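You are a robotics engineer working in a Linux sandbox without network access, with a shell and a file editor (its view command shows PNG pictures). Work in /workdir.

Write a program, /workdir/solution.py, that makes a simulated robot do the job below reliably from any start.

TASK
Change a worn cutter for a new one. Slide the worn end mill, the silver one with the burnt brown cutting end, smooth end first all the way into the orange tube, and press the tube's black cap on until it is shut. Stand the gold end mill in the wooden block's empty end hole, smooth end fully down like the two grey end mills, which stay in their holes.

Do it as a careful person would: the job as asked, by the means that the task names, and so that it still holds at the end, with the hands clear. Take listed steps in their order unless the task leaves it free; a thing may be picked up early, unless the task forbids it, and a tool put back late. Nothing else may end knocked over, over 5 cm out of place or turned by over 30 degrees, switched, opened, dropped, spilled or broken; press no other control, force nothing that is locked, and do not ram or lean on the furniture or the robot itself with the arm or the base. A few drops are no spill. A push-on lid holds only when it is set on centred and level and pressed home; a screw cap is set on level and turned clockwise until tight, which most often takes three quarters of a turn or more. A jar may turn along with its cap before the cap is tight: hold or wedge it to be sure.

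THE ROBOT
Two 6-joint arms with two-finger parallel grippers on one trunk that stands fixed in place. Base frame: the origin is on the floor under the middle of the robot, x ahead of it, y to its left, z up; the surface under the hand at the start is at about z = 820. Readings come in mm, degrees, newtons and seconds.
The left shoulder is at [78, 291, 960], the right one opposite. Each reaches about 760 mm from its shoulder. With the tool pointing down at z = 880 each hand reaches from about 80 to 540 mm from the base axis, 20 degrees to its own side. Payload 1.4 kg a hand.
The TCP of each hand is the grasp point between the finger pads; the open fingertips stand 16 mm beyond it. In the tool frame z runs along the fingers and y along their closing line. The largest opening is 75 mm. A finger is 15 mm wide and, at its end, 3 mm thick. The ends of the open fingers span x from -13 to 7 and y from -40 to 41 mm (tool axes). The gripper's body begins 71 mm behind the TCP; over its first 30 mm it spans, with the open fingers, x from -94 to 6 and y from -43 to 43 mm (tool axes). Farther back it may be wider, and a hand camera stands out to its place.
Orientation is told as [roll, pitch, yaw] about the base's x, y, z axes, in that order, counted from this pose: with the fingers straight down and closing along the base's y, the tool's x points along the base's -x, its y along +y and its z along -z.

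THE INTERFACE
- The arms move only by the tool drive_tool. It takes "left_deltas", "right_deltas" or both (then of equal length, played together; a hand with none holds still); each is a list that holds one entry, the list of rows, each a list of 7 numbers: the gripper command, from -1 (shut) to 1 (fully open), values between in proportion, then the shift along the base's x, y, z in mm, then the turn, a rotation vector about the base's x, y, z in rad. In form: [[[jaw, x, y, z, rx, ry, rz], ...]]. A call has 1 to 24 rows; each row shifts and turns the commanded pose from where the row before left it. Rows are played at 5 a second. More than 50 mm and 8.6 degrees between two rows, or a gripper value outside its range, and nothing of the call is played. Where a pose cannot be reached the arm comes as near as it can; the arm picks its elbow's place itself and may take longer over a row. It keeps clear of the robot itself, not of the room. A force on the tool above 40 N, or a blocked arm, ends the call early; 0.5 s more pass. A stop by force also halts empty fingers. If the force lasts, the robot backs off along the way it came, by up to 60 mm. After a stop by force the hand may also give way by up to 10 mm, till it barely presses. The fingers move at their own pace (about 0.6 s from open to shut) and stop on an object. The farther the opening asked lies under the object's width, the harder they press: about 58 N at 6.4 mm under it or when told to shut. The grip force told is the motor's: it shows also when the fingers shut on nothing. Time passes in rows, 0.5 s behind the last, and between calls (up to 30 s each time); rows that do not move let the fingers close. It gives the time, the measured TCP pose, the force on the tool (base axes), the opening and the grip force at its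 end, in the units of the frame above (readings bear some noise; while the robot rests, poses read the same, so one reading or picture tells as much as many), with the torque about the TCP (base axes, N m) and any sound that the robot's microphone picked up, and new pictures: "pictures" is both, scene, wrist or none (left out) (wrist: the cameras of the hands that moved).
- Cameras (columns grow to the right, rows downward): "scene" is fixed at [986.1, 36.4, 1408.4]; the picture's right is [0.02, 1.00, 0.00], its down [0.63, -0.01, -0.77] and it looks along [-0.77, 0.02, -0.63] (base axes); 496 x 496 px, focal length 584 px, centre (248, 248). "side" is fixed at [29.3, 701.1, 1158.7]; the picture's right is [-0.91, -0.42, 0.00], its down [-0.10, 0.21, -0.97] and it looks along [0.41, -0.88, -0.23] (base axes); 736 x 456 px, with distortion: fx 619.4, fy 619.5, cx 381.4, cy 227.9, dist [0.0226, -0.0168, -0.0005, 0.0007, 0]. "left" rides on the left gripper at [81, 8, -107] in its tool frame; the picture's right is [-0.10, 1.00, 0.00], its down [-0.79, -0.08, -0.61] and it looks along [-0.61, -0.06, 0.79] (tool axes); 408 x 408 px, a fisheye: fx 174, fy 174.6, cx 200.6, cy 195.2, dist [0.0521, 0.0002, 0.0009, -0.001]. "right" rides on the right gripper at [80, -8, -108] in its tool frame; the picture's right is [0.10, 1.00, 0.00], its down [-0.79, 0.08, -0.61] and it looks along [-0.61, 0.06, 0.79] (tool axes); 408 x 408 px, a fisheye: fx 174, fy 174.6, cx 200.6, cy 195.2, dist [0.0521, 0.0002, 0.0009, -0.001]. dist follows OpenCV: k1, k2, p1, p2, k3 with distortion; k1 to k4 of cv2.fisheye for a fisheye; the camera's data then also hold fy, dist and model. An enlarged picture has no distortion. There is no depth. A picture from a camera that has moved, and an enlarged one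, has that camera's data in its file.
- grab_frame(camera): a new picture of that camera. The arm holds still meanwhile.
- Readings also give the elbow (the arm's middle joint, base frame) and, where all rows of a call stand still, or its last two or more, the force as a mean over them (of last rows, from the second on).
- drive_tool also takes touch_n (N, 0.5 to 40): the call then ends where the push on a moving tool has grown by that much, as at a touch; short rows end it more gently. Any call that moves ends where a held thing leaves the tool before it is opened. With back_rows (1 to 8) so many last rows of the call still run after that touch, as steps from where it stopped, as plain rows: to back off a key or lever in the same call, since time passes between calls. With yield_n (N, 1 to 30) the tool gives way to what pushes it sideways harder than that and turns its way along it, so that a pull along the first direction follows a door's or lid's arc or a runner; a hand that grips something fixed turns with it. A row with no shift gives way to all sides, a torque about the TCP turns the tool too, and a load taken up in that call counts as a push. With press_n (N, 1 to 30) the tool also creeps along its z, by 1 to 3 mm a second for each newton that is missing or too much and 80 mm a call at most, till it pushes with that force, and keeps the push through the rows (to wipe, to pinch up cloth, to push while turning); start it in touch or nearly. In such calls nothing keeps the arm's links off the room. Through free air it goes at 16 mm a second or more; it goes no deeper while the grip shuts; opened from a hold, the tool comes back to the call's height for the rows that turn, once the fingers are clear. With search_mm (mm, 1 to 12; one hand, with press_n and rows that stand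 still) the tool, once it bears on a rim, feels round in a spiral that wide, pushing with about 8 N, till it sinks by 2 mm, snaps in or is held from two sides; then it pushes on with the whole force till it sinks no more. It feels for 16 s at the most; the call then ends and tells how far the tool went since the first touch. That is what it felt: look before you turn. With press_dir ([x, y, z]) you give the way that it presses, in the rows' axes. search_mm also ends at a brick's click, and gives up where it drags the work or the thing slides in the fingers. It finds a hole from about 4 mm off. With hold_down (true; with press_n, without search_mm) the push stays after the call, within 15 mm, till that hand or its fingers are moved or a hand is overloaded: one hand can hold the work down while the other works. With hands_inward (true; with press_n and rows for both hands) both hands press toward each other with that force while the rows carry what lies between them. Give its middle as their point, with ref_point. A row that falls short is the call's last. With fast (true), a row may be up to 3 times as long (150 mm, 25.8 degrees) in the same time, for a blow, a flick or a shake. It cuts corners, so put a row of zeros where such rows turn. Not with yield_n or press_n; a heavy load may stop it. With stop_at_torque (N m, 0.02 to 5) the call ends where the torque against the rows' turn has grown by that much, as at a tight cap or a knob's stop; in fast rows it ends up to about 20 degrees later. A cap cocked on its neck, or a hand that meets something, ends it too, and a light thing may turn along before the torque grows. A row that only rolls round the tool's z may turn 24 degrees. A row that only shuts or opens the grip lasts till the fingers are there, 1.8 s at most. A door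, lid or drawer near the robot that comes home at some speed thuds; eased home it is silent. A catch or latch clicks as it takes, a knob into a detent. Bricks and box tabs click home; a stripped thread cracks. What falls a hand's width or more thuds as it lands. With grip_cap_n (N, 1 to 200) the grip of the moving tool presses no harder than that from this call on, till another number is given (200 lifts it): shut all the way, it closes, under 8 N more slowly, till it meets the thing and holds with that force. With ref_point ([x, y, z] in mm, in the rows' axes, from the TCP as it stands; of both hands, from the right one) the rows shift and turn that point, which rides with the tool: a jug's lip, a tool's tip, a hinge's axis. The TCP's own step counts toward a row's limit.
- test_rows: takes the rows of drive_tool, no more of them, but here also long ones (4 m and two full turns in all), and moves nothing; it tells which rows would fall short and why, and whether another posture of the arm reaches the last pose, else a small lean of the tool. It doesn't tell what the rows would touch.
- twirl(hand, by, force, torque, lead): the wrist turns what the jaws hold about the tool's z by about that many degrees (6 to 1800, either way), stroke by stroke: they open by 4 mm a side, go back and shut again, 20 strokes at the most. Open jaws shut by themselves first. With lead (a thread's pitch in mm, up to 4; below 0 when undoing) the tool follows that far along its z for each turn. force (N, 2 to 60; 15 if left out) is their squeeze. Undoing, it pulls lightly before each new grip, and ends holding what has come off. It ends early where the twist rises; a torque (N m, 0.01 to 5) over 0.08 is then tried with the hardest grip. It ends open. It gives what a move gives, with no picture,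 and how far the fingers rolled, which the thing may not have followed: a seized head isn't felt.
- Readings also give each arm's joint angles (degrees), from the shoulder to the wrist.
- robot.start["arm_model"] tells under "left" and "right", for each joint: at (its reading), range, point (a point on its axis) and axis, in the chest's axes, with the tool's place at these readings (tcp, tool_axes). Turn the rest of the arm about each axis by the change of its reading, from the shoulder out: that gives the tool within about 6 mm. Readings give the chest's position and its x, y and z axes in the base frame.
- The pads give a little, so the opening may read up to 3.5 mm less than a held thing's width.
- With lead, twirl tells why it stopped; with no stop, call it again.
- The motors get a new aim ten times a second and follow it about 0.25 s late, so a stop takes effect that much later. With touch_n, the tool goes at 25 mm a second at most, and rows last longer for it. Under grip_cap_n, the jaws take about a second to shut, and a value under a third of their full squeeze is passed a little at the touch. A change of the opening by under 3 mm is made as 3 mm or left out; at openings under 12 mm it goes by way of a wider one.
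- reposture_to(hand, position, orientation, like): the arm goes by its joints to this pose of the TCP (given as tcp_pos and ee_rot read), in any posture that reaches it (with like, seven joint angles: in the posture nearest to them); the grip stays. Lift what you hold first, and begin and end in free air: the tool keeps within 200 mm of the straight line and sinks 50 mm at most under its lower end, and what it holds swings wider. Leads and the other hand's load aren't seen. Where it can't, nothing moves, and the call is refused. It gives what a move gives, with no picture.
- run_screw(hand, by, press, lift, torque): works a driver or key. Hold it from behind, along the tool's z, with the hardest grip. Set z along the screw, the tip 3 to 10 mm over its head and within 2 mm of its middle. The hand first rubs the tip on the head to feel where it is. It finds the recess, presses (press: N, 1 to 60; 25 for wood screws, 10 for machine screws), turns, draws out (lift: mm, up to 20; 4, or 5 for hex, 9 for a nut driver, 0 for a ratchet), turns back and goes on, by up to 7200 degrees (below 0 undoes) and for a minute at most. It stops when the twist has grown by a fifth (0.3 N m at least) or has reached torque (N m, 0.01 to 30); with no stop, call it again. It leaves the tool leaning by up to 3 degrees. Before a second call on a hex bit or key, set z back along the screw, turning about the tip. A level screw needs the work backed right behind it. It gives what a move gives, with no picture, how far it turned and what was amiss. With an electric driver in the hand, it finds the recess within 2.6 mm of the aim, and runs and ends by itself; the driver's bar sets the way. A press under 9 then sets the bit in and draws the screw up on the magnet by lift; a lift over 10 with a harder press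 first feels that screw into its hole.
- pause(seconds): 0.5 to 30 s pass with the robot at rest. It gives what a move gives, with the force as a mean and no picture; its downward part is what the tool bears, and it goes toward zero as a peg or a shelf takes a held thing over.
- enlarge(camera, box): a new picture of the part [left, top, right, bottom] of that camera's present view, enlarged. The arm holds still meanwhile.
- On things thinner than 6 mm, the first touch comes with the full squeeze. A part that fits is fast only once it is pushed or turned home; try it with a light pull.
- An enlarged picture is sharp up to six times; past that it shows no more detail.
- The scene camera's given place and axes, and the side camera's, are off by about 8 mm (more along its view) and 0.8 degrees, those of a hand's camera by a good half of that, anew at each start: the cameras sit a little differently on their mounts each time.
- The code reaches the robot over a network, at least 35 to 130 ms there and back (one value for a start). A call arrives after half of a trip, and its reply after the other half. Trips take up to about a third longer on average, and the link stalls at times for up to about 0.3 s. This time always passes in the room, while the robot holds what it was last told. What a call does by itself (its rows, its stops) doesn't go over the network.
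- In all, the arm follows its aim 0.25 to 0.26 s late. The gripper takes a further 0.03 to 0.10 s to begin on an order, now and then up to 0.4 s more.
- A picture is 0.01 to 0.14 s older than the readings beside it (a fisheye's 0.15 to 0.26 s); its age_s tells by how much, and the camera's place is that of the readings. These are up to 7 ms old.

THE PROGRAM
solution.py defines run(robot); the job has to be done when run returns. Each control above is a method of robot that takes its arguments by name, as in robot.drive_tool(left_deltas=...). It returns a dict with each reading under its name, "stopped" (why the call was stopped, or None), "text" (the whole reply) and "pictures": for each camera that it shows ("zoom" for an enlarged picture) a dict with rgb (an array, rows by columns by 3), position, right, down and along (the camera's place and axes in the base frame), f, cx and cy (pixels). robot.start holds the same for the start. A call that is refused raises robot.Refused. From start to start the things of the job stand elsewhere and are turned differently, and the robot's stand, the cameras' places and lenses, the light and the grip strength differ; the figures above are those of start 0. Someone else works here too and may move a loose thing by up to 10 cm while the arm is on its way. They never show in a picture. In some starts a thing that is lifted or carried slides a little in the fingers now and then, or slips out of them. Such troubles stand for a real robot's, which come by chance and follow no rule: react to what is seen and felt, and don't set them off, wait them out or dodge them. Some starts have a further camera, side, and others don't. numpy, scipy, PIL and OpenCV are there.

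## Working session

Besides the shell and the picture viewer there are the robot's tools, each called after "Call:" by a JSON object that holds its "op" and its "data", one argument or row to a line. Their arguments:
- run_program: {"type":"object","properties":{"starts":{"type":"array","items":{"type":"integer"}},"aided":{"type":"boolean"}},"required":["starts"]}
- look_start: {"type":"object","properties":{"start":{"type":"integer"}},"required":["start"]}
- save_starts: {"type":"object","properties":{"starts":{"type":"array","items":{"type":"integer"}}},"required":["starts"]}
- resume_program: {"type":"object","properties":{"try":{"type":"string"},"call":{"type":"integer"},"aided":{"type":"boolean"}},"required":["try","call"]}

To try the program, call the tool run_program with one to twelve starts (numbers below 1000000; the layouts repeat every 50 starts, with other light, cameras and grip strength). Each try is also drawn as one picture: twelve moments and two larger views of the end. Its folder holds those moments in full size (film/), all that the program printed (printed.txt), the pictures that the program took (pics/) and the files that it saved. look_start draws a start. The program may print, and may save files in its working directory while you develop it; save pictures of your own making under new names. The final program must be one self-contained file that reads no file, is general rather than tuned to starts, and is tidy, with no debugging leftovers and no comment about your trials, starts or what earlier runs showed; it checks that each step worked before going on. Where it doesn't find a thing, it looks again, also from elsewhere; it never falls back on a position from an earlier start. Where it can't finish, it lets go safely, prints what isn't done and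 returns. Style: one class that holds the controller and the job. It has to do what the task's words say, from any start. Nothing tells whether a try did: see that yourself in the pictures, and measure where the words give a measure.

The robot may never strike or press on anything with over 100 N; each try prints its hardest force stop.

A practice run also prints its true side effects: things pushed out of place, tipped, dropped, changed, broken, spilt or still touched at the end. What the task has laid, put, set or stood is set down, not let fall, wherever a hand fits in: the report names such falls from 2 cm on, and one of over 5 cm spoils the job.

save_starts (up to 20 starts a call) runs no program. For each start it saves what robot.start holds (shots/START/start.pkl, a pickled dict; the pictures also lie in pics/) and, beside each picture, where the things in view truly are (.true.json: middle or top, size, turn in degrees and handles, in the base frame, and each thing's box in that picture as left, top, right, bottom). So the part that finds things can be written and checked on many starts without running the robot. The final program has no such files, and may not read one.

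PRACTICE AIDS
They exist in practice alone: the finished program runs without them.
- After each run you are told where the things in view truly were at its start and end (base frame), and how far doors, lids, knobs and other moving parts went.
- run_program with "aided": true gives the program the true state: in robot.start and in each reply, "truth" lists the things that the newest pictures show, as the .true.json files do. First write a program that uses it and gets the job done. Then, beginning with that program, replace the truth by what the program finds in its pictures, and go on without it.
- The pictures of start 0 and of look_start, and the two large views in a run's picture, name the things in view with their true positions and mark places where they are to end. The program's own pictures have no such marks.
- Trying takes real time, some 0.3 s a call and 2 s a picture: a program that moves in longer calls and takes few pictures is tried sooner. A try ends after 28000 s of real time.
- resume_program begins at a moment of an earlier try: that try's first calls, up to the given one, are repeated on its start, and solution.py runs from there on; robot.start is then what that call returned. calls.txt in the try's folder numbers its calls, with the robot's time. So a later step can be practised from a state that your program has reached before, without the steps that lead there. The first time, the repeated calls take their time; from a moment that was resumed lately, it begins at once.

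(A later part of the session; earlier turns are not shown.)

View /workdir/a.png

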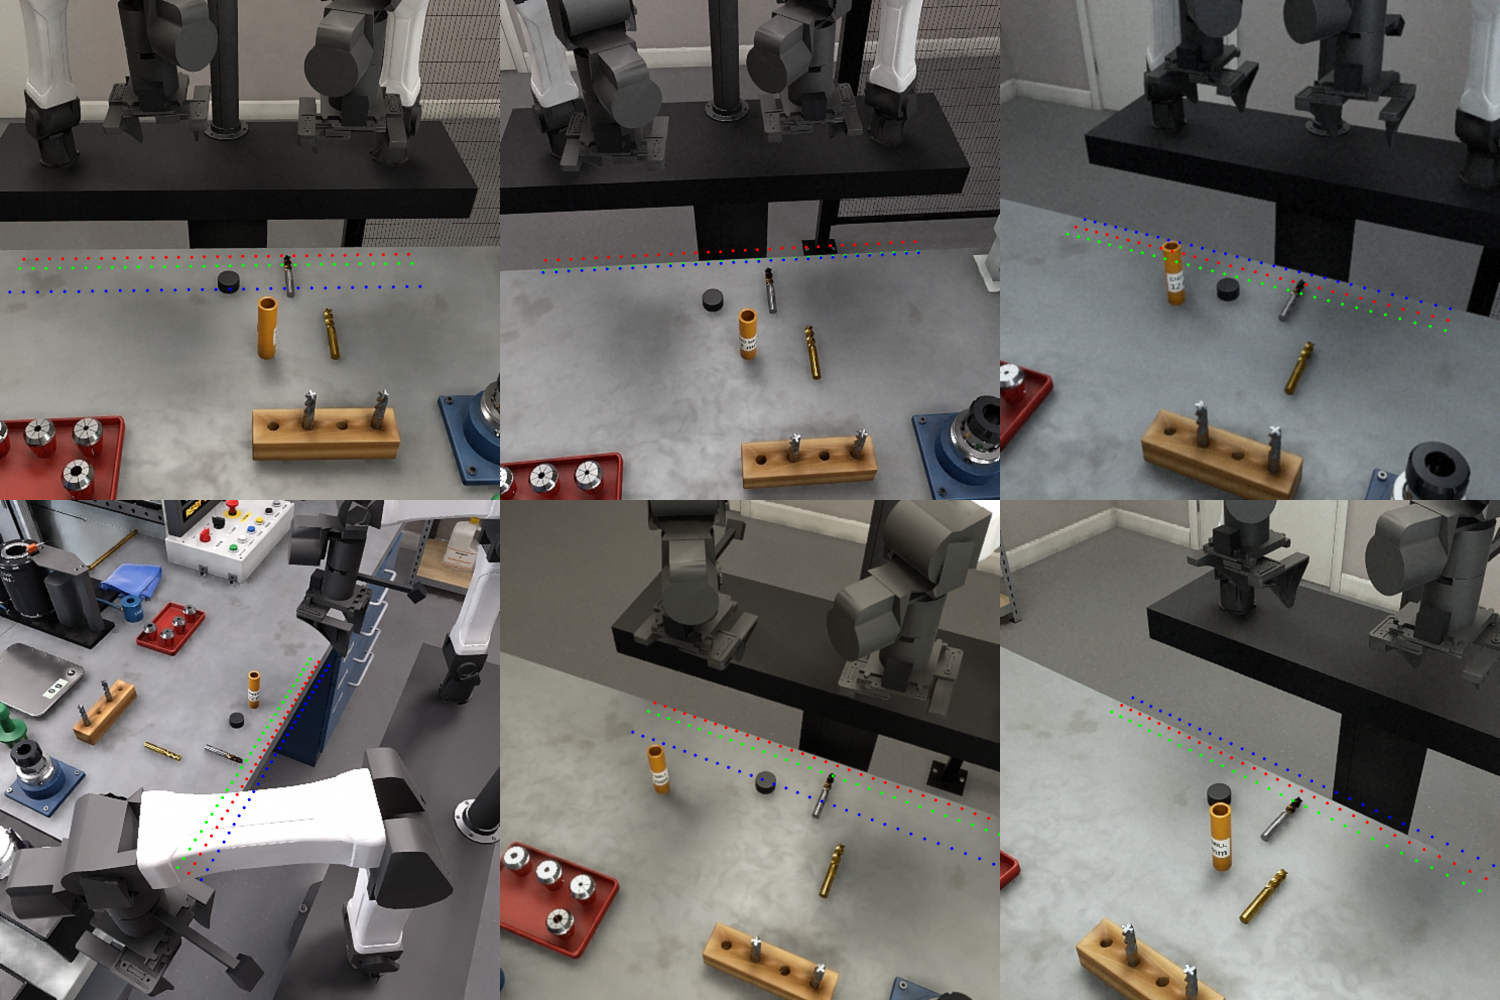

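```bash
cd /workdir && wc -l src/*.py && cat src/3_job.py | sed -n 1,520p
```

```text
  203 src/1_geo.py
  226 src/2_vis.py
 1220 src/3_job.py
   92 src/9_dev.py
   13 src/9_fault.py
   17 src/9_fault2.py
 1771 total


Grip = collections.namedtuple('Grip', 'hand along heading tilt opening skew ease', defaults=(0, np.inf))


def grip_pose(kind, p, R, grip):
    """The tool's pose for a grip on a thing that rests on the table.

    The fingers' ends come down to the table beside a mill, and to the grip's height on an upright thing."""
    if kind in MILLS:
        axes = leaning(bearing(R[:, 2]) + grip.heading + grip.skew, grip.tilt)
        place, level = p + grip.along * R[:, 2], TABLE
    else:
        axes = leaning(grip.heading, grip.tilt)
        place, level = p - 8 * axes[:, 2], TABLE + grip.along
    return np.array([place[0], place[1], level - (TIPS @ axes[2]).min()]), axes


def swung(p, R, grip):
    """The pose into which the closing fingers swing a mill that they take askew."""
    pivot, swing = p + grip.along * R[:, 2], turn(2, grip.skew)
    return pivot + swing @ (p - pivot), swing @ R


def squared(grip):
    """What a grip has become once the fingers have closed."""
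    return grip._replace(skew=0, opening=grip.opening - abs(grip.skew) / 2)


def upright_pose(held_p, held_R, foot, heading):
    """The tool's pose that holds a thing upright with its foot at a place, given its pose in the tool's axes."""
    axis = held_R[:, 2]
    R = leaning(heading, np.degrees(np.arctan2(-axis[0], -axis[2])))
    R = spin(np.cross(R @ axis, UP)) @ R
    return foot - R @ held_p, R


def room(kind, p, R, points):
    """How far a thing at a pose stays from the nearest of these points."""
    return thing_gap(kind, (points - p) @ R).min()


def weakest(first, second):
    """The ease of a plan of two parts: mostly that of its harder part."""
    return 0.85 * min(first, second) + 0.15 * max(first, second)


class Setback(Exception):
    """A step has gone wrong and must be begun again."""


class Job:
    """The controller and the job: what is known, looking, moving, planning, handling, and the steps themselves."""

    def __init__(self, robot):
        self.robot = robot
        self.covariance = np.zeros((0, 0))
        self.arms, self.bodies, self.lenses = {}, {}, {}
        self.snapped = False
        for hand in SIDE:
            self.arms[hand] = SimpleNamespace(at=self.claim(12), error=np.zeros(12), q=np.zeros(6), sag=np.zeros(6),
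                                              opening=75.0, load=None, grip=None)
        self.read(robot.start)
        for hand, arm in self.arms.items():
            arm.aim, arm.opening = arm.q, arm.width
            self.covariance[arm.at, arm.at] = np.diag(np.square([1.5, 2, 2, 3, 3, 4, *PLAY]))
            self.add(f'{hand} fingers', hand, *self.pose(hand), np.zeros(6))
        for camera in ('scene', *SIDE):
            lens = self.lenses[camera] = dict(robot.grab_frame(camera=camera)['pictures'][camera], white=150.0)
            axes = np.column_stack([lens['right'], lens['down'], lens['along']])
            holder, spread = (camera, (4.5, 0.5)) if camera in SIDE else (None, (10, 0.8))
            self.add(f'{camera} camera', holder, np.array(lens['position']), Rotation.from_matrix(axes).as_matrix(),
                     np.repeat(spread, 3))
        for name in SIZES:
            self.add(name, None, *resting(name, BENCH.mean(0), 0), np.zeros(6))

    # ----- What is known: the filter's state -----

    def claim(self, count):
        self.covariance = np.pad(self.covariance, (0, count))
        return slice(len(self.covariance) - count, len(self.covariance))

    def add(self, name, *placing):
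        self.bodies[name] = SimpleNamespace(at=self.claim(6), known=False, certainty=0.0)
        self.put(name, *placing)

    def put(self, name, holder, p, R, spread):
        """Sets a body's pose anew. It then rides on its holder, in whose axes the spread is given."""
        body = self.bodies[name]
        origin, frame = self.pose(holder)
        body.holder, body.p, body.R = holder, frame.T @ (p - origin), frame.T @ R
        self.covariance[body.at, :] = self.covariance[:, body.at] = 0
        self.loosen(name, spread)

    def loosen(self, name, spread):
        at = self.bodies[name].at
        self.covariance[at, at] += np.diag(np.square(spread))

    def unsettle(self, name, shift, yaw):
        """Allows that a thing on the table has slid and turned by about this much."""
        self.loosen(name, [shift, shift, 0, 0, 0, yaw * (name not in ('tube', 'cap'))])

    def allow_slide(self, name, shift, angle):
        """Allows that a held thing has slid between the pads, and swung about their middle, by about this much."""
        held, closing = self.bodies[name], np.array([0.0, 1.0, 0.0])
        swing = angle * np.append(np.radians(np.cross(closing, held.p - [0, 0, 11])), closing)
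        self.covariance[held.at, held.at] += np.outer(swing, swing)
        self.loosen(name, [shift, 0.05, shift, 0.1, 0.1, 0.1])

    def turn_round(self, name):
        """Swaps the ends of a thing that lies on the table."""
        body = self.bodies[name]
        shift = 2 * (self.middle(name) - body.p) * [1, 1, 0]
        body.p, body.R = body.p + shift, turn(2, 180) @ body.R
        change = np.eye(len(self.covariance))
        change[body.at, body.at][:3, 3:] = np.radians(np.cross(np.eye(3), shift).T)
        self.covariance = change @ self.covariance @ change.T

    def seat(self, name):
        """Believes that a thing sits fully down in its host."""
        host = HOSTS[name]
        self.put(name, host, self.mouth(host) - DEPTHS[name] * UP, self.pose(host)[1], [1, 1, 2, 1, 1, 0])
        self.bodies[name].known = True

    def ground(self, name, known):
        """Believes that a thing rests on the table under its last place; if that is not known, it must be sought."""
        self.put(name, None, *resting(name, self.middle(name), self.heading(name)), [0, 0, 0.1, 0, 0, 0])
        self.unsettle(name, 5, 4)
        self.bodies[name].known = known

    def placed(self, name):
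        """The pose of a hand or body, and its twist for a unit change of each part of the state."""
        if name in self.bodies:
            body = self.bodies[name]
            origin, frame, twist = self.placed(body.holder)
            p = origin + frame @ body.p
            twist[:, body.at] = np.block([[frame, np.radians(np.cross(p, frame.T).T)], [0 * frame, np.radians(frame)]])
            return p, frame @ body.R, twist
        twist = np.zeros((6, len(self.covariance)))
        if name is None:
            return np.zeros(3), np.eye(3), twist
        p, R, pivots, axes = chain(name, self.posture(name))
        twist[:, self.arms[name].at] = np.tile(np.radians(np.hstack([np.cross(pivots, axes), axes]).T), 2)
        return p, R, twist

    def pose(self, name):
        return self.placed(name)[:2]

    def posture(self, hand):
        """The true joint angles: the readings, a lasting error, and one that changes as the arm moves."""
        arm = self.arms[hand]
        return arm.q + arm.error[:6] + arm.error[6:]

    def middle(self, name):
        p, R = self.pose(name)
        return p + R[:, 2] * (BLOCK[2] if name == 'block' else SIZES[name][1]) / 2

    def heading(self, name):
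        return bearing(self.pose(name)[1][:, 2 if name in MILLS else 0])

    def mouth(self, host):
        p, R = self.pose(host)
        return p + R @ MOUTHS[host]

    def loose(self):
        return [name for name in SIZES if self.bodies[name].holder is None]

    def face(self, name):
        """What a thing is recognised by: the tube by its cap, once that is on."""
        return 'cap' if self.bodies['cap'].holder == name else name

    def correct(self, step):
        for arm in self.arms.values():
            arm.error = arm.error + step[arm.at]
        for body in self.bodies.values():
            body.p, body.R = body.p + step[body.at][:3], spin(np.radians(step[body.at][3:])) @ body.R

    def snapshot(self):
        return copy.deepcopy((self.covariance, {**self.arms, **self.bodies}))

    def restore(self, snapshot):
        self.covariance, saved = copy.deepcopy(snapshot)
        for name, part in {**self.arms, **self.bodies}.items():
            vars(part).update(vars(saved[name]))

    def read(self, reply):
        for hand, arm in self.arms.items():
            R = Rotation.from_euler('xyz', reply[f'{hand}_ee_rot'], degrees=True).as_matrix() @ DOWN_POSE
            q = inverse(hand, np.array(reply[f'{hand}_tcp_pos'], float), R)
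            keep, changing = np.exp(-np.abs(q - arm.q).max() / 30), slice(arm.at.start + 6, arm.at.stop)
            arm.q, arm.width = q, reply[f'{hand}_grip_width']
            arm.error[6:] *= keep
            self.covariance[changing, :] *= keep
            self.covariance[:, changing] *= keep
            self.slacken(hand, 1 - keep ** 2)

    def slacken(self, hand, share):
        """Allows for a share of the play in an arm's joints."""
        at = self.arms[hand].at
        self.covariance[at, at][6:, 6:] += share * np.diag(PLAY ** 2)

    # ----- Looking -----

    def picture(self, camera, point=None, size=0):
        """A picture with the table's colour made white; given a point, an enlarged one of what lies round it."""
        lens = self.lenses[camera]
        if point is None:
            picture = self.robot.grab_frame(camera=camera)['pictures'][camera]
        else:
            eye, axes = self.pose(f'{camera} camera')
            width = lens['rgb'].shape[0]
            half = int(np.clip(size * lens['f'] / np.linalg.norm(point - eye), width / 12, width / 2))
            u, v = np.clip(project(lens, (point - eye) @ axes), half, width - half).astype(int).tolist()
            box = [u - half, v - half, u + half, v + half]
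            picture = self.robot.enlarge(camera=camera, box=box)['pictures']['zoom']
        picture = self.sighted(dict(picture, camera=camera))
        grid = np.array(list(itertools.product(np.arange(310, 700, 8.0), np.arange(-250, 250, 8.0), [TABLE])))
        uv = project(picture, (grid - picture['eye']) @ picture['axes'])
        table = sample(picture['rgb'].astype(np.float32), uv)[framed(picture, uv)]
        table = table[(np.ptp(table, axis=1) < 0.25 * table.mean(1)) & (table.mean(1) > 70)]
        if len(table) > 100:
            lens['white'] = np.median(table, 0)
        picture['image'] = np.float32(picture['rgb'] / lens['white'])
        return picture

    def sighted(self, picture):
        """Gives a picture its camera's pose as it is now believed to be."""
        picture['eye'], picture['axes'], picture['twist'] = self.placed(f"{picture['camera']} camera")
        return picture

    def in_sight(self, picture, name, X):
        """Which points of a thing lie in a picture with no arm or other thing before them."""
        rays = picture['eye'] - X
        length = np.linalg.norm(rays, axis=1, keepdims=True)
        steps = np.hstack([np.tile(np.cumsum(np.linspace(1, 9, 60)), (len(X), 1)), length - np.arange(54, 160, 4)])
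        way = X[:, None] + (rays / length)[:, None] * np.clip(steps, 1, length - 50)[..., None]
        free = framed(picture, project(picture, -rays @ picture['axes']))
        if name.endswith('fingers'):
            return free
        for hand, arm in self.arms.items():
            p, R, pivots, _ = chain(hand, self.posture(hand))
            free &= hand_gap((way - p) @ R, arm.width).min(1) > 1
            links = np.linspace(pivots[1:3], pivots[2:4], 8).reshape(-1, 3) - X[:, None]
            nearest = np.clip(np.einsum('nki,ni->nk', links, rays / length ** 2), 0, 1)
            free &= np.linalg.norm(links - nearest[..., None] * rays[:, None], axis=2).min(1) > 55
        for other in SIZES:
            if other != name and self.bodies[other].known and (other, self.bodies[other].holder) != ('worn', name):
                p, R = self.pose(other)
                free &= thing_gap(other, (way - p) @ R).min(1) > 0.5
        return free

    def edges(self, picture, name):
        """The visible part of a body's outline, and its share of the whole."""
        p, R = self.pose(name)
        holder = self.bodies[name].holder
        edges = outline(name, (picture['eye'] - p) @ R) if name in SIZES else finger_outline(self.arms[holder].width)
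        visible = self.in_sight(picture, name, p + edges[:, :3] @ R.T)
        return edges[visible], visible.mean()

    def pixels(self, picture, X):
        """The pixels of points, and their change for a mm along each axis."""
        uv, *near = (project(picture, (X + d - picture['eye']) @ picture['axes']) for d in (0, *0.01 * np.eye(3)))
        return uv, (np.stack(near, -1) - uv[..., None]) / 0.01

    def fit(self, picture, name, strict=False):
        """Draws a body's outline onto the edges in a picture. The state is kept only if enough of them are found."""
        saved, C = self.snapshot(), self.covariance
        moved = np.zeros(len(C))
        for doubt in (1, 0.4, 0.1, 0.02):
            self.sighted(picture)
            p, R, twist = self.placed(name)
            if doubt > 0.1:
                edges, _ = self.edges(picture, name)
            if len(edges) < 10:
                break
            X = p + edges[:, :3] @ R.T
            uv, slope = self.pixels(picture, X)
            normals = unit(np.einsum('nij,nj->ni', slope, edges[:, 3:6] @ R.T))[:, ::-1] * [1, -1]
            normals *= np.sign(np.einsum('ni,nij,nj->n', normals, slope, edges[:, 6:9] @ R.T))[:, None]
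            slope = np.einsum('ni,nij->nj', normals, slope)
            scale = np.linalg.norm(slope, axis=1)
            J = np.hstack([slope, np.cross(X, slope)]) @ (twist - picture['twist'])
            noise = np.hypot(0.3, edges[:, 12] * scale)
            variances, modes = np.linalg.eigh(J @ C @ J.T)
            spreads = np.minimum(np.sqrt(np.abs(variances[-6:])), 3 * np.linalg.norm(scale))
            modes = doubt * modes[:, -6:] * spreads
            reach = np.clip((3 * np.linalg.norm(modes, axis=1) + 4 * noise).max(), 4, 50)
            offset, clear, miss = agree(*find_edges(picture['image'], uv, normals, edges[:, 9:12], reach),
                                        modes, noise + 0.25)
            trust = ramp(clear, 0.15, 0.4)
            weight = trust / (1 + (miss / (1.5 * noise + 0.3)) ** 2) ** 2 / (2 * noise) ** 2
            # Blur and shadows shift and swell the whole outline a little, which says nothing about the pose.
            blur = np.column_stack([normals, np.ones(len(X))]) * (0.7 if name == 'worn' else 0.35)
            share = np.linalg.solve(np.eye(3) + blur.T * weight @ blur, blur.T * weight)
            pull = C @ J.T * weight @ (np.eye(len(X)) - blur @ share)
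            gain = np.linalg.inv(np.eye(len(C)) + pull @ J)
            step = gain @ (pull @ offset - moved)
            self.correct(step)
            moved += step
        else:
            found = trust * (np.abs(offset - blur @ share @ offset) < 0.4 + 2 * noise)
            by_direction = np.linalg.solve(normals.T @ normals + 2 * np.eye(2), normals.T * found @ normals + np.eye(2))
            least = (0.62 if name == 'cap' else 0.5) + 0.11 * strict
            if found.mean() > least and np.linalg.eigvals(by_direction).real.min() > least - 0.2:
                self.covariance = (gain @ C + C @ gain.T) / 2
                self.sighted(picture)
                return True
        self.restore(saved)
        self.sighted(picture)
        return False

    def holes_evidence(self, picture):
        """Evidence (-1 to 1) that the grey mills stand in the holes of the block where they are believed to be."""
        p, R = self.pose('block')
        evidence = 0.0
        for pair in ((HOLES[3], HOLES[0]), (HOLES[1], HOLES[2])):
            filled, empty = (p + x * R[:, 0] + np.outer(BLOCK[2] + np.arange(10, 50, 4), UP) for x in pair)
            visible = self.in_sight(picture, 'block', filled) & self.in_sight(picture, 'block', empty)
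            if visible.sum() >= 4:
                evidence += (dark_post(picture, filled[visible]) - dark_post(picture, empty[visible])) / 2
        return evidence

    def recognise(self, picture, name, strict=False):
        """Fits a thing to a picture; the block and the gold mill are first turned round if the evidence says so."""
        thing, saved = self.bodies[name], self.snapshot()
        if name in ('gold', 'block') and thing.holder is None:
            if not self.fit(picture, name):
                return False
            certainty = thing.certainty
            if name == 'block':
                certainty += self.holes_evidence(picture)
            elif self.edges(picture, name)[1] > 0.7:
                certainty += flutes_evidence(picture, *self.pose(name))
            self.restore(saved)
            if certainty < 0:
                self.turn_round(name)
            thing.certainty = min(abs(certainty), 2)
        if not self.fit(picture, name, strict):
            return False
        return name != 'worn' or not strict or looks_worn(picture, *self.pose(name))

    def locate(self, picture, name, reach):
        """The score, middle and heading of the best match for a thing, within reach of its last place."""
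        maps = likeness(picture['image'], name)
        radius, length = SIZES[name]
        upright, step = name in ('tube', 'cap'), min(radius * 0.6, 8)
        grid = np.stack(np.meshgrid(*[np.arange(-reach, reach + 1, step)] * 2, [0]), -1).reshape(-1, 3)
        centres = grid[np.linalg.norm(grid, axis=1) <= reach] + self.middle(name)
        centres = centres[((centres[:, :2] > BENCH[0]) & (centres[:, :2] < BENCH[1])).all(1)]
        for other in self.loose():
            if self.bodies[other].known and self.face(other) != name:
                p, R = self.pose(other)
                centres = centres[thing_gap(other, (centres - p) @ R) > 5]
        spine = centres[:, None] + np.outer((-0.35, 0, 0.35), UP) * length * upright
        uv = project(picture, (spine - picture['eye']) @ picture['axes'])
        centres = centres[(sample(maps, uv)[..., :2].max(2) * framed(picture, uv)).max(1) > 0.3]
        if name not in ('block', 'tube') and reach > 100:
            centres = centres[self.in_sight(picture, name, centres)]
        if not len(centres):
            return 0.0, None, 0.0
        yaws = np.radians([0] if upright else np.arange(0, 360 if name == 'worn' else 180, 12))
        scores = np.array([resemblance(picture, maps, name, centres, np.full(len(centres), yaw)) for yaw in yaws])
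        k, i = np.unravel_index(scores.argmax(), scores.shape)
        nudges = np.array(list(itertools.product(np.linspace(-1, 1, 9), repeat=3)))
        centres = centres[i] + nudges * [1.5 * step, 1.5 * step, 0]
        yaws = yaws[k] + 0.15 * nudges[:, 2] * (not upright)
        scores = resemblance(picture, maps, name, centres, yaws)
        weights = np.exp((scores - scores.max()) / 0.02)
        yaw = np.degrees(weights @ yaws / weights.sum())
        if name in ('gold', 'block') and np.cos(np.radians(yaw - self.heading(name))) < 0:
            yaw += 180
        return scores.max(), weights @ centres / weights.sum(), yaw

    def sighting(self, picture, name):
        """How the pixel of a thing's middle changes with the state, and its covariance for a mm along each axis."""
        X = self.middle(name)
        slope = self.pixels(picture, X)[1]
        return np.hstack([slope, np.cross(X, slope)]) @ (self.placed(name)[2] - picture['twist']), slope @ slope.T

    def take_in(self, picture, name, centre):
        """Takes in a rough sighting of a thing's middle, unless it is too far from where the thing should be."""
        J, metric = self.sighting(picture, name)
        miss = self.pixels(picture, centre)[0] - self.pixels(picture, self.middle(name))[0]
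        spread = J @ self.covariance @ J.T + 2.5 ** 2 * metric + 0.7 ** 2 * np.eye(2)
        if miss @ np.linalg.solve(spread, miss) > 16:
            return False
        # The sighting only gives the outline its start, so the covariance is left for the outline to narrow.
        self.correct(self.covariance @ J.T @ np.linalg.solve(spread, miss))
        self.sighted(picture)
        return True

    def track(self, picture, name):
        """Measures a thing that should still be where it was."""
        face = self.face(name)
        J, metric = self.sighting(self.sighted(picture), face)
        doubt = np.sqrt(np.trace(np.linalg.solve(metric, J @ self.covariance @ J.T)))
        if doubt < 4 and self.recognise(picture, face):
            return True
        saved = self.snapshot()
        score, centre, _ = self.locate(picture, face, min(3 * doubt + 12, 90))
        if score > 0.35 and self.take_in(picture, face, centre) and self.recognise(picture, face):
            return True
        self.restore(saved)
        return False

    def adopt(self, picture, name, centre, yaw):
        """Believes that a thing rests at a new place if its outline is found there."""
        saved, face = self.snapshot(), self.face(name)
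        for nudge in (0, 5, -5) if name in MILLS else (0,):
            self.put(name, None, *resting(name, centre, yaw + nudge), [0, 0, 0.1, 0, 0, 0])
            self.unsettle(name, 40, 4)
            self.bodies[name].known, self.bodies[name].certainty = True, 0.0
            if self.edges(self.sighted(picture), face)[1] > 0.55 and self.recognise(picture, face):
                return True
            self.restore(saved)
        return False

    def has_room(self, name):
        """Whether a thing can be where it is believed to be, or another one is there already."""
        others = self.obstacles(name, *(guest for guest in HOSTS if self.bodies[guest].holder))
        return room(name, *self.pose(name), others) > -3

    def seek(self, picture, name):
        """Looks for a thing near its last place, then all over the bench; an enlarged picture has to bear it out."""
        saved, face = self.snapshot(), self.face(name)
        parts = sorted({face, name})
        for reach in (130, 500) if self.bodies[name].known else (500,):
            score, centre, yaw = self.locate(self.sighted(picture), face, reach)
            if score > (0.45 if face in ('tube', 'block') else 0.55) and self.adopt(picture, name, centre, yaw):
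                self.unsettle(name, 1.5, 2)
                if len(self.inspect(picture['camera'], parts, strict=True)) == len(parts) and self.has_room(name):
                    return True
                self.restore(saved)
        return False

    def survey(self, camera):
        """Looks at all loose things in a camera's view, follows those that have moved, and names those it saw."""
        picture = self.picture(camera)
        known = [name for name in self.loose() if self.bodies[name].known]
        due = [name for name in known if self.edges(picture, self.face(name))[1] > 0.6]
        for name in due:
            self.unsettle(name, 0.3, 0.3)
        start = best = self.snapshot()
        seen = []
        # The first thing sets the camera for the rest. If several then fail, it was the wrong one to begin with.
        for first in range(len(due)):
            tracked = [name for name in due[first:] + due[:first] if self.track(picture, name)]
            if len(tracked) > len(seen):
                seen, best = tracked, self.snapshot()
            if len(seen) >= max(len(due) - 1, 2):
                break
            self.restore(start)
            if camera in SIDE:
                self.slacken(camera, 8)
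        self.restore(best)
        return seen + [name for name in self.loose()
                       if name not in seen and (name in due or name not in known) and self.seek(picture, name)]

    def inspect(self, camera, names, point=None, size=None, strict=False):
        """Measures things in an enlarged picture, and names those that it confirmed."""
        if point is None:
            point, size = self.middle(names[0]), SIZES[names[0]][1] / 2 + 25
        picture = self.picture(camera, point, size)
        return [name for name in names if self.recognise(picture, name, strict)]

    def in_view(self, camera, point):
        eye, axes = self.pose(f'{camera} camera')
        return framed(self.lenses[camera], project(self.lenses[camera], (point - eye) @ axes))

    def hidden(self, camera, name):
        return self.edges(self.sighted(dict(self.lenses[camera], camera=camera)), name)[1] <= 0.6

    def tube_filled(self):
        """Has a hand look down into the tube: empty, it is orange all over; filled, it shows the mill's grey tips."""
        hand = min(SIDE, key=lambda hand: np.linalg.norm(self.mouth('tube') - root(hand)))
        self.park(OTHER[hand])
        self.arms[hand].opening = 75
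        self.travel(hand, self.mouth('tube') + 125 * UP, leaning(bearing(self.mouth('tube') - root(hand)), 22))
        self.unsettle('tube', 3, 0)
        if 'tube' not in self.survey(hand):
            raise Setback('the tube is not where it was')
        picture = self.picture(hand, self.mouth('tube') - 20 * UP, 50)
        self.fit(picture, 'tube')
        spots = self.mouth('tube') + [r * toward(a) for r in (1.5, 3, 4.5, 6, 7) for a in range(0, 360, 15)]
        red, _, blue = colours(picture, spots).T + 0.05
        return np.percentile(blue / red, 92) > 0.38

    def look_round(self, camera):
        """A survey that first looks whether a lost cap or gold mill has fallen into its place."""
        for name in ('cap', 'gold'):
            host, saved = HOSTS[name], self.snapshot()
            if self.bodies[host].known and not self.bodies[name].known and self.in_view(camera, self.mouth(host)):
                self.unsettle(host, 2, 0.5)
                self.seat(name)
                if len(self.inspect(camera, [host, name], self.middle(name) - 25 * UP, 75, strict=True)) < 2:
                    self.restore(saved)
        return self.survey(camera)

    def search(self):
        """Looks for all loose things: with the scene camera, then with the hands' cameras from more and more places."""
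        seen = self.look_round('scene')
        if self.bodies['tube'].known and not self.bodies['worn'].known and self.tube_filled():
            self.seat('worn')
        for heading, out in ((35, 330), (55, 380), (15, 380), (40, 240), (30, 480)):
            for hand, s in SIDE.items():
                if set(seen) >= set(self.loose()):
                    return
                self.park(OTHER[hand])
                self.travel(hand, root(hand) + out * toward(-s * heading) + 70 * UP, leaning(-s * heading, 35))
                seen += self.look_round(hand)
        missing = [name for name in self.loose() if name not in seen]
        if missing:
            raise Setback(f"not found on the bench: {', '.join(missing)}")

    # ----- Moving -----

    def play(self, hand, aims, stride=35, rest=2, **options):
        """Sends an arm's aim through joint angles, and then lets it come to rest."""
        arm = self.arms[hand]
        rows = []
```

```bash
cd /workdir && cat src/3_job.py | sed -n 520,900p
```

```text
        rows = []
        for aim in np.clip(aims, LOWER - 3, UPPER):
            for count in itertools.count(1):
                poses = [forward(hand, q) for q in np.linspace(arm.aim, aim, count + 1)]
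                steps = np.array([[*(b[0] - a[0]), *twist_between(a[1], b[1])] for a, b in zip(poses, poses[1:])])
                if np.linalg.norm(steps.reshape(-1, 2, 3) / [[stride], [0.13]], axis=2).max() <= 1:
                    break
            rows += steps.tolist()
            arm.aim = aim
        rows = [[float(np.clip(arm.opening / 37.5 - 1, -1, 1)), *row] for row in rows + [[0.0] * 6] * rest]
        for start in range(0, len(rows), 24):
            reply = self.robot.drive_tool(**{f'{hand}_deltas': [rows[start:start + 24]]}, **options)
            self.read(reply)
            self.snapped |= 'snap' in reply['text']
            short = 'out of reach' in reply['text']
            if reply['stopped'] or short:
                arm.aim = arm.q
            if arm.load and arm.width < 2 * SIZES[arm.load][0] - 5:
                name, arm.load = arm.load, None
                self.ground(name, known=False)
                raise Setback(f'the fingers have lost the {name}')
            if reply['stopped']:
                raise Setback(f"the {hand} arm was stopped: {reply['stopped']}")
            if short:
                break
        return reply

    def joints(self, hand, p, R):
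        """What the joints read when the tool truly has a pose."""
        return inverse(hand, p, R) - self.posture(hand) + self.arms[hand].q

    def droop(self, hand, q):
        """How far the aim has to lie beyond these joint angles to bear the arm and its load."""
        arm = self.arms[hand]
        if arm.load not in MILLS:
            return arm.sag
        p, R = forward(hand, q)
        held = self.bodies[arm.load]
        return arm.sag + preload(hand, q, p + R @ (held.p + held.R[:, 2] * MILL_LENGTH / 2), MILL_WEIGHT * UP)

    def follow(self, hand, poses, stride=35):
        """Moves the tool through true poses, leading each joint that moves by what its friction holds back."""
        path = np.array([self.arms[hand].q] + [self.joints(hand, *within_reach(hand, *pose)) for pose in poses])
        ways = np.clip(np.diff(path, axis=0) / 0.06, -1, 1)
        self.play(hand, [q + self.droop(hand, q) + way * band(hand, q) for q, way in zip(path[1:], ways)], stride)
        if np.linalg.norm(self.pose(hand)[0] - poses[-1][0]) > 35:
            raise Setback(f'the {hand} hand did not get where it was sent')

    def line(self, hand, p, R, stride=20):
        """The tool's poses along a straight line to a pose."""
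        start, axes = self.pose(hand)
        twist = twist_between(axes, R)
        count = int(max(np.linalg.norm(p - start) / stride, np.linalg.norm(twist) / 0.1)) + 1
        return [(start + t * (p - start), spin(t * twist) @ axes) for t in np.arange(1, count + 1) / count]

    def glide(self, hand, p, R, stride=20):
        self.follow(hand, self.line(hand, p, R, stride), 40)

    def raised(self, hand, p, R):
        """A place for the tool, lifted until the hand and its load pass over everything on the bench."""
        points = [TIPS, CORNERS]
        if self.arms[hand].load:
            held = self.bodies[self.arms[hand].load]
            points.append(held.p + SURFACES[self.arms[hand].load] @ held.R.T)
        return p + UP * max(TRAVEL - p[2] - (np.vstack(points) @ R[2]).min(), 0)

    def rise(self, hand):
        p, R = self.pose(hand)
        top = self.raised(hand, p, R)
        if top[2] > p[2] + 6:
            self.glide(hand, top, R)

    def travel(self, hand, p, R):
        """Goes straight up, across by the joints (round the rack with the arm folded), and straight down to a pose."""
        self.rise(hand)
        self.arms[hand].sag = np.zeros(6)
        top = self.raised(hand, p, R)
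        start, end = self.posture(hand), inverse(hand, *within_reach(hand, top, R))
        for stops in ([start, end], [start, inverse(hand, *folded(hand, -25 * SIDE[hand])), end]):
            poses = [forward(hand, q) for a, b in zip(stops, stops[1:])
                     for q in np.linspace(a, b, int(np.abs(b - a).max() / 4) + 2)[1:]]
            if min(rack_gap(*pose) for pose in poses) > 0:
                break
        self.follow(hand, [(self.raised(hand, *pose), pose[1]) for pose in poses])
        if top[2] > p[2] + 1:
            self.glide(hand, p, R)

    def park(self, hand):
        p, R = folded(hand, 40 * SIDE[hand])
        if np.linalg.norm(self.pose(hand)[0] - p) > 30:
            self.travel(hand, p, R)
            self.anchor(hand)

    def anchor(self, hand):
        """Tells the robot an arm's aim outright, so that the rows that follow start exactly from it."""
        q = self.arms[hand].aim
        p, R = forward(hand, q)
        angles = Rotation.from_matrix(R @ DOWN_POSE).as_euler('xyz', degrees=True)
        with contextlib.suppress(self.robot.Refused):
            self.read(self.robot.reposture_to(hand=hand, position=p.tolist(), orientation=angles.tolist(),
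                                              like=np.insert(q, 2, 0).tolist()))

    def settle(self, hand, p, R, tolerance=2.0):
        """Brings the tool to a pose close by, with a dying sway that frees the joints from their friction."""
        arm = self.arms[hand]
        target = self.joints(hand, *within_reach(hand, p, R))
        for _ in range(3):
            aim = target + self.droop(hand, target)
            self.play(hand, [aim + k * band(hand, aim) for k in DITHER])
            now, axes = self.pose(hand)
            if np.linalg.norm(now - p) < tolerance and np.linalg.norm(twist_between(axes, R)) < np.radians(1):
                break
            arm.sag = arm.sag + 0.5 * np.clip(target - arm.q, -2, 2)

    def open_to(self, hand, opening, **options):
        self.arms[hand].opening = opening
        return self.play(hand, [self.arms[hand].aim], **options)

    # ----- Planning -----

    def joint_room(self, hand, p, R):
        """How many degrees a tool pose leaves to the joints' limits; the hand must also clear trunk and rack."""
        q = self.joints(hand, p, R)
        return min((q - LOWER).min(), (UPPER - q).min(), (p - R @ [44, 0, 166.3])[0] - 200, rack_gap(p, R))

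    def obstacles(self, *ignored):
        """Points all over the things, other than these and what sits in them."""
        poses = {name: self.pose(name) for name in SIZES
                 if self.bodies[name].known and not {name, self.bodies[name].holder} & set(ignored)}
        return np.vstack([np.zeros(3)] + [p + SURFACES[name] @ R.T for name, (p, R) in poses.items()])

    def ease(self, hand, p, R, opening, points, descent=35):
        """How comfortably a hand comes straight down to a pose: the least room of its joints and round it."""
        leeway = min(self.joint_room(hand, p, R), self.joint_room(hand, p + descent * UP, R) + 2)
        if leeway > 0:
            leeway = min(leeway, self.joint_room(hand, *within_reach(hand, p + max(descent + 10, 130) * UP, R)) + 8)
        if leeway <= 0:
            return leeway - 50
        near = points[np.linalg.norm((points - p)[:, :2], axis=1) < 190]
        lifts = np.arange(0, 100, 12)[:, None, None] * UP
        gap = hand_gap((near - p - lifts) @ R, opening).min(initial=50)
        over_table = p[2] + (CORNERS @ R[2]).min() - TABLE
        return min(leeway, 12, 0.6 * gap, 0.6 * over_table) + 0.05 * min(leeway, 25) + 0.05 * min(gap, 40)

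    def way_clear(self, hand, p, R):
        """Whether a hand and its load can go straight to a pose with room to spare."""
        arm = self.arms[hand]
        held, points = self.bodies[arm.load], self.obstacles(arm.load)
        return all(self.ease(hand, tcp, axes, arm.width, points) > 8 and
                   room(arm.load, tcp + axes @ held.p, axes @ held.R, points) > 15
                   for tcp, axes in self.line(hand, p, R))

    def placing(self, hand, name, held_p, held_R):
        """The ease and heading of the best way for a hand to lower a thing, held like this, into its host."""
        mouth, depth = self.mouth(HOSTS[name]), min(DEPTHS[name], MILL_LENGTH - 14)
        points = self.obstacles(name) if name == 'gold' else self.obstacles(name, 'tube')
        plans = []
        for off in range(-60, 61, 10):
            heading = bearing(mouth - root(hand)) + off
            p, R = upright_pose(held_p, held_R, mouth - depth * UP, heading)
            plans.append((self.ease(hand, p, R, 2 * SIZES[name][0] + 17, points, depth + 22) - abs(off) / 25, heading))
        return max(plans)

    def grips(self, name):
        """The grips with which a thing can go into its host, each with the ease of putting it there."""
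        if name == 'cap':
            options = itertools.product(SIDE, [0], [0], (12, 20, 28, 36), [48])
        else:
            options = itertools.product(SIDE, [MILL_LENGTH - (3 if name == 'worn' else 8)], [0], (-20, -25, -30), [28])
        grips = []
        for grip in itertools.starmap(Grip, options):
            p, R = resting(name, np.zeros(3), 0)
            tcp, axes = grip_pose(name, p, R, grip)
            ease = self.placing(grip.hand, name, (p - tcp) @ axes, axes.T @ R)[0]
            if name == 'cap':
                ease -= grip.tilt / 10 + np.linalg.norm(self.mouth('tube') - root(grip.hand)) / 100 - 6
            headings = range(-150, 151, 15) if name == 'cap' else [0]
            grips += [grip._replace(heading=heading, ease=ease) for heading in headings]
        return [grip for grip in grips if grip.ease > max(other.ease for other in grips) - 6]

    def grip_ease(self, name, p, R, grip, points):
        return self.ease(grip.hand, *grip_pose(name, p, R, grip), grip.opening, points)

    def best_grip(self, name, p, R, grips, points):
        """The ease of the best of these grips on a thing at a pose, and that grip."""
        def ease(grip):
            roll = inverse(grip.hand, *grip_pose(name, p, R, grip))[5]
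            return weakest(self.grip_ease(name, p, R, grip, points), grip.ease) - abs(roll) / 100
        return max((ease(grip), grip) for grip in grips)

    def passing_grips(self, name, skews, points):
        """The easiest grips for merely moving a mill; its middle is preferred."""
        grips, pose = [], self.pose(name)
        options = itertools.product(SIDE, (5, 12, 27, 42, 57, 72, 78), (0, 180), (-20, 12, 22, 34, 46), skews)
        for hand, along, heading, tilt, skew in options:
            grip = Grip(hand, along, heading, tilt, 26 + abs(skew) / 2, skew)
            ease = self.grip_ease(name, *pose, grip, points) - abs(skew) / 20
            if skew:
                ease = min(ease, *(room(name, *swung(*pose, grip._replace(skew=k * skew)), points) for k in (0.5, 1)))
            grips.append(grip._replace(ease=ease * (1 - abs(along - 42) / 180)))
        return sorted(grips, key=lambda grip: -grip.ease)[:8]

    def turning(self, name, grips):
        """The best way to lay a mill so that one of these grips can take it: its ease, a grip, and the new pose."""
        points, centre = self.obstacles(name), self.middle(name)
        firsts, best = self.passing_grips(name, [0], points), (-np.inf, None, None)
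        for shift, yaw in itertools.product(itertools.product((0, 45, -45, 90, -90), repeat=2), range(0, 360, 15)):
            spot = centre + [*shift, 0]
            if not BENCH[0, 0] + 85 < spot[0] < self.middle('block')[0] - 100 or abs(spot[1]) > 200:
                continue
            p, R = resting(name, spot, yaw)
            bound = min(room(name, p, R, points) / 2, 13) - np.hypot(*shift) / 60
            if weakest(firsts[0].ease, bound) <= best[0]:
                continue
            bound = min(bound, self.best_grip(name, p, R, grips, points)[0] - np.hypot(*shift) / 60)
            for grip in firsts:
                if weakest(grip.ease, bound) > best[0]:
                    laying = self.grip_ease(name, p, R, grip, points)
                    best = max(best, (weakest(grip.ease, min(bound, laying)), grip, (p, R)), key=lambda plan: plan[0])
        return best

    def bare_spot(self, name, grip):
        """The easiest way to lay a thing on the table with a grip: its ease, and the pose."""
        points, spots = self.obstacles(name), []
        for x, y, yaw in itertools.product(range(360, 540, 40), range(-160, 161, 40), range(0, 360, 30)):
            p, R = resting(name, (x, y), yaw)
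            ease = min(self.grip_ease(name, p, R, grip, points), room(name, p, R, points) / 3, 12)
            spots.append((ease - np.hypot(*(self.middle(name)[:2] - (x, y))) / 100, (p, R)))
        return max(spots, key=lambda spot: spot[0])

    def retrieving(self, name, grips):
        """The best way to bring a mill from an awkward place to a bare one: its ease, a grip, and the new pose."""
        grip = self.passing_grips(name, (0, -25, 25, -45, 45), self.obstacles(name))[0]
        ease, pose = self.bare_spot(name, squared(grip))
        return min(ease, grip.ease, max(final.ease for final in grips)), grip, pose

    def taking(self, name):
        """The best way to take a thing up: its ease, a grip, and the pose in which it must first be laid, if any."""
        grips = self.grips(name)
        best = (*self.best_grip(name, *self.pose(name), grips, self.obstacles(name)), None)
        for detour, enough in ((self.turning, 6), (self.retrieving, 4)):
            if name in MILLS and best[0] < enough:
                plan = detour(name, grips)
                best = plan if plan[0] > best[0] + 2 else best
        return best

    def making_way(self, name):
        """The best way to set the tube aside for a thing: the ease of it all, a grip, and the tube's new pose."""
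        tube, (p, R), points = self.bodies['tube'], self.pose('tube'), self.obstacles('tube')
        options = itertools.product(SIDE, [TUBE_HEIGHT - CAP_SEAT], range(-120, 121, 20), (12, 24, 36), [48])
        grips = [grip._replace(ease=self.grip_ease('tube', p, R, grip, points))
                 for grip in itertools.starmap(Grip, options)]
        plans = []
        for angle in range(0, 360, 30):
            tube.p = place = p + 40 * toward(angle)
            ease, grip = self.best_grip('tube', place, R, grips, points)
            ease = min(ease, *(room('tube', at, R, points) for at in (place, (p + place) / 2)))
            plans.append((min(ease, self.taking(name)[0]) if ease > 0 else ease, grip, (place, R)))
        tube.p = p
        return max(plans, key=lambda plan: plan[0])

    # ----- Handling -----

    def pick(self, name, grip):
        """Takes a thing up from the table. Gives False if a last look shows that things have changed."""
        hand, arm, face = grip.hand, self.arms[grip.hand], self.face(name)
        self.park(OTHER[hand])
        arm.opening = grip.opening + 20
        planned, R = grip_pose(name, *self.pose(name), grip)
        planned_ease = self.ease(hand, planned, R, grip.opening, self.obstacles(name))
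        self.travel(hand, self.raised(hand, planned, R), R)
        if name not in self.survey('scene') + self.survey(hand) and not self.hidden(hand, name):
            raise Setback(f'the {name} is not where it was')
        for height in (30, 0):
            p, R = grip_pose(name, *self.pose(name), grip)
            if np.linalg.norm(p - planned) > 25 or \
                    self.ease(hand, p, R, grip.opening, self.obstacles(name)) < min(planned_ease - 2, 4):
                self.rise(hand)
                return False
            if height:
                arm.opening = grip.opening
                self.glide(hand, p + height * UP, R)
                self.settle(hand, p + height * UP, R, 2.5)
                self.unsettle(name, 1.5, 2.5)
                if not (self.inspect(hand, [face]) or self.hidden(hand, name) and self.seen_aside(hand, name)):
                    self.rise(hand)
                    self.unsettle(name, 3, 4)
                    self.survey('scene')
                    return False
        self.reach_down(hand, p, R)
        self.unsettle(name, 0.5, 1)
        self.inspect(hand, [face])
        self.open_to(hand, 0, rest=6, grip_cap_n=200 if name in MILLS else 22)
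        if abs(arm.width - 2 * SIZES[face][0] + 1.5) > 3:
            self.open_to(hand, grip.opening)
            raise Setback(f'the fingers did not get the {name}')
        arm.load, arm.grip = name, squared(grip)
        self.put(name, hand, *swung(*self.pose(name), grip), [1.5, 0.3, 1.5, 0.5, 2, 0.5])
        self.centre_in_fingers(name)
        self.glide(hand, self.pose(hand)[0] + 15 * UP, R, 5)
        return True

    def seen_aside(self, hand, name):
        """Has the other cameras look at a thing that is hidden from a hand's own, which only takes its bearings."""
        self.watch(OTHER[hand], self.middle(name))
        seen = self.survey(hand) + self.survey('scene') + self.survey(OTHER[hand])
        self.park(OTHER[hand])
        return name in seen

    def centre_in_fingers(self, name):
        held = self.bodies[name]
        held.p[1], axis = 0, held.R[:, 2]
        held.R = spin(np.cross(axis, unit(axis * [1, 0, 1]))) @ held.R

    def reach_down(self, hand, p, R):
        """Lowers the fingers' ends lightly onto the table."""
        self.glide(hand, p + 1.5 * UP, R, 5)
        if self.pose(hand)[0][2] > p[2] + 3:
            self.glide(hand, p - 0.5 * UP, R, 5)

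    def lay(self, hand, p, R):
        """Lays a hand's load at a pose: straight across if the way is clear, else from above, after another look."""
        arm = self.arms[hand]
        tcp, axes = grip_pose(arm.load, p, R, arm.grip)
        if not self.way_clear(hand, tcp + 20 * UP, axes):
            self.travel(hand, self.raised(hand, tcp, axes), axes)
            self.survey('scene')
            self.survey(hand)
        points = self.obstacles(arm.load)
        if room(arm.load, p, R, points) < 6 or self.grip_ease(arm.load, p, R, arm.grip, points) < 1:
            raise Setback('there is no room to lay it down')
        self.set_down(hand, p, R)

    def set_down(self, hand, p, R):
        """Carries a hand's load straight to a pose, sets it on the table there, and lifts the hand away."""
        arm = self.arms[hand]
        tcp, axes = grip_pose(arm.load, p, R, arm.grip)
        self.glide(hand, tcp + 20 * UP, axes)
        self.settle(hand, tcp + 20 * UP, axes, 3)
        self.reach_down(hand, tcp, axes)
        name, arm.load = arm.load, None
        self.ground(name, known=True)
        for opening in (arm.width + 5, arm.grip.opening):
            self.open_to(hand, opening)
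        self.glide(hand, tcp + 25 * UP, axes, 6)
        self.rise(hand)

    def fetch(self, name):
        """Takes a thing up so that it can go into its host.

        A mill that lies wrong for that is turned round first, and the tube is set aside if it is in the way."""
        for _ in range(6):
            ease, grip, pose = self.taking(name)
            if ease < 3 and self.set_tube_aside(name, max(ease + 2, 2)):
                continue
            if ease < 0:
                raise Setback(f'no hand can get at the {name}')
            if self.pick(name, grip):
                if pose is None:
                    return grip.hand
                self.lay(grip.hand, *pose)
                self.survey(grip.hand)
        raise Setback(f'the {name} could not be taken up')

    def set_tube_aside(self, name, least):
        """Moves the tube a little, if a thing can then be taken with at least this ease. Tells whether that is so."""
        ease, grip, pose = self.making_way(name)
        if ease >= least and self.pick('tube', grip):
            self.set_down(grip.hand, *pose)
            if 'tube' not in self.survey(grip.hand) + self.survey('scene'):
                raise Setback('the tube is not where it was set down')
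        return ease >= least

    def watch(self, hand, point):
        """Points an idle hand's camera at a place where the other hand works, if there is room for that."""
        tcp, axes = self.pose(OTHER[hand])
        for off, out in itertools.product((0, 15, 30), (440, 380, 320, 260, 200)):
            p = root(hand) + out * toward(bearing(point - root(hand)) + off * SIDE[hand]) + 60 * UP
            R = leaning(bearing(point - p), 55)
            points = p + np.vstack([TIPS, CORNERS]) @ R.T - tcp
            gap = min(hand_gap((points + drop * UP) @ axes, 75).min() for drop in (0, 50, 100))
```

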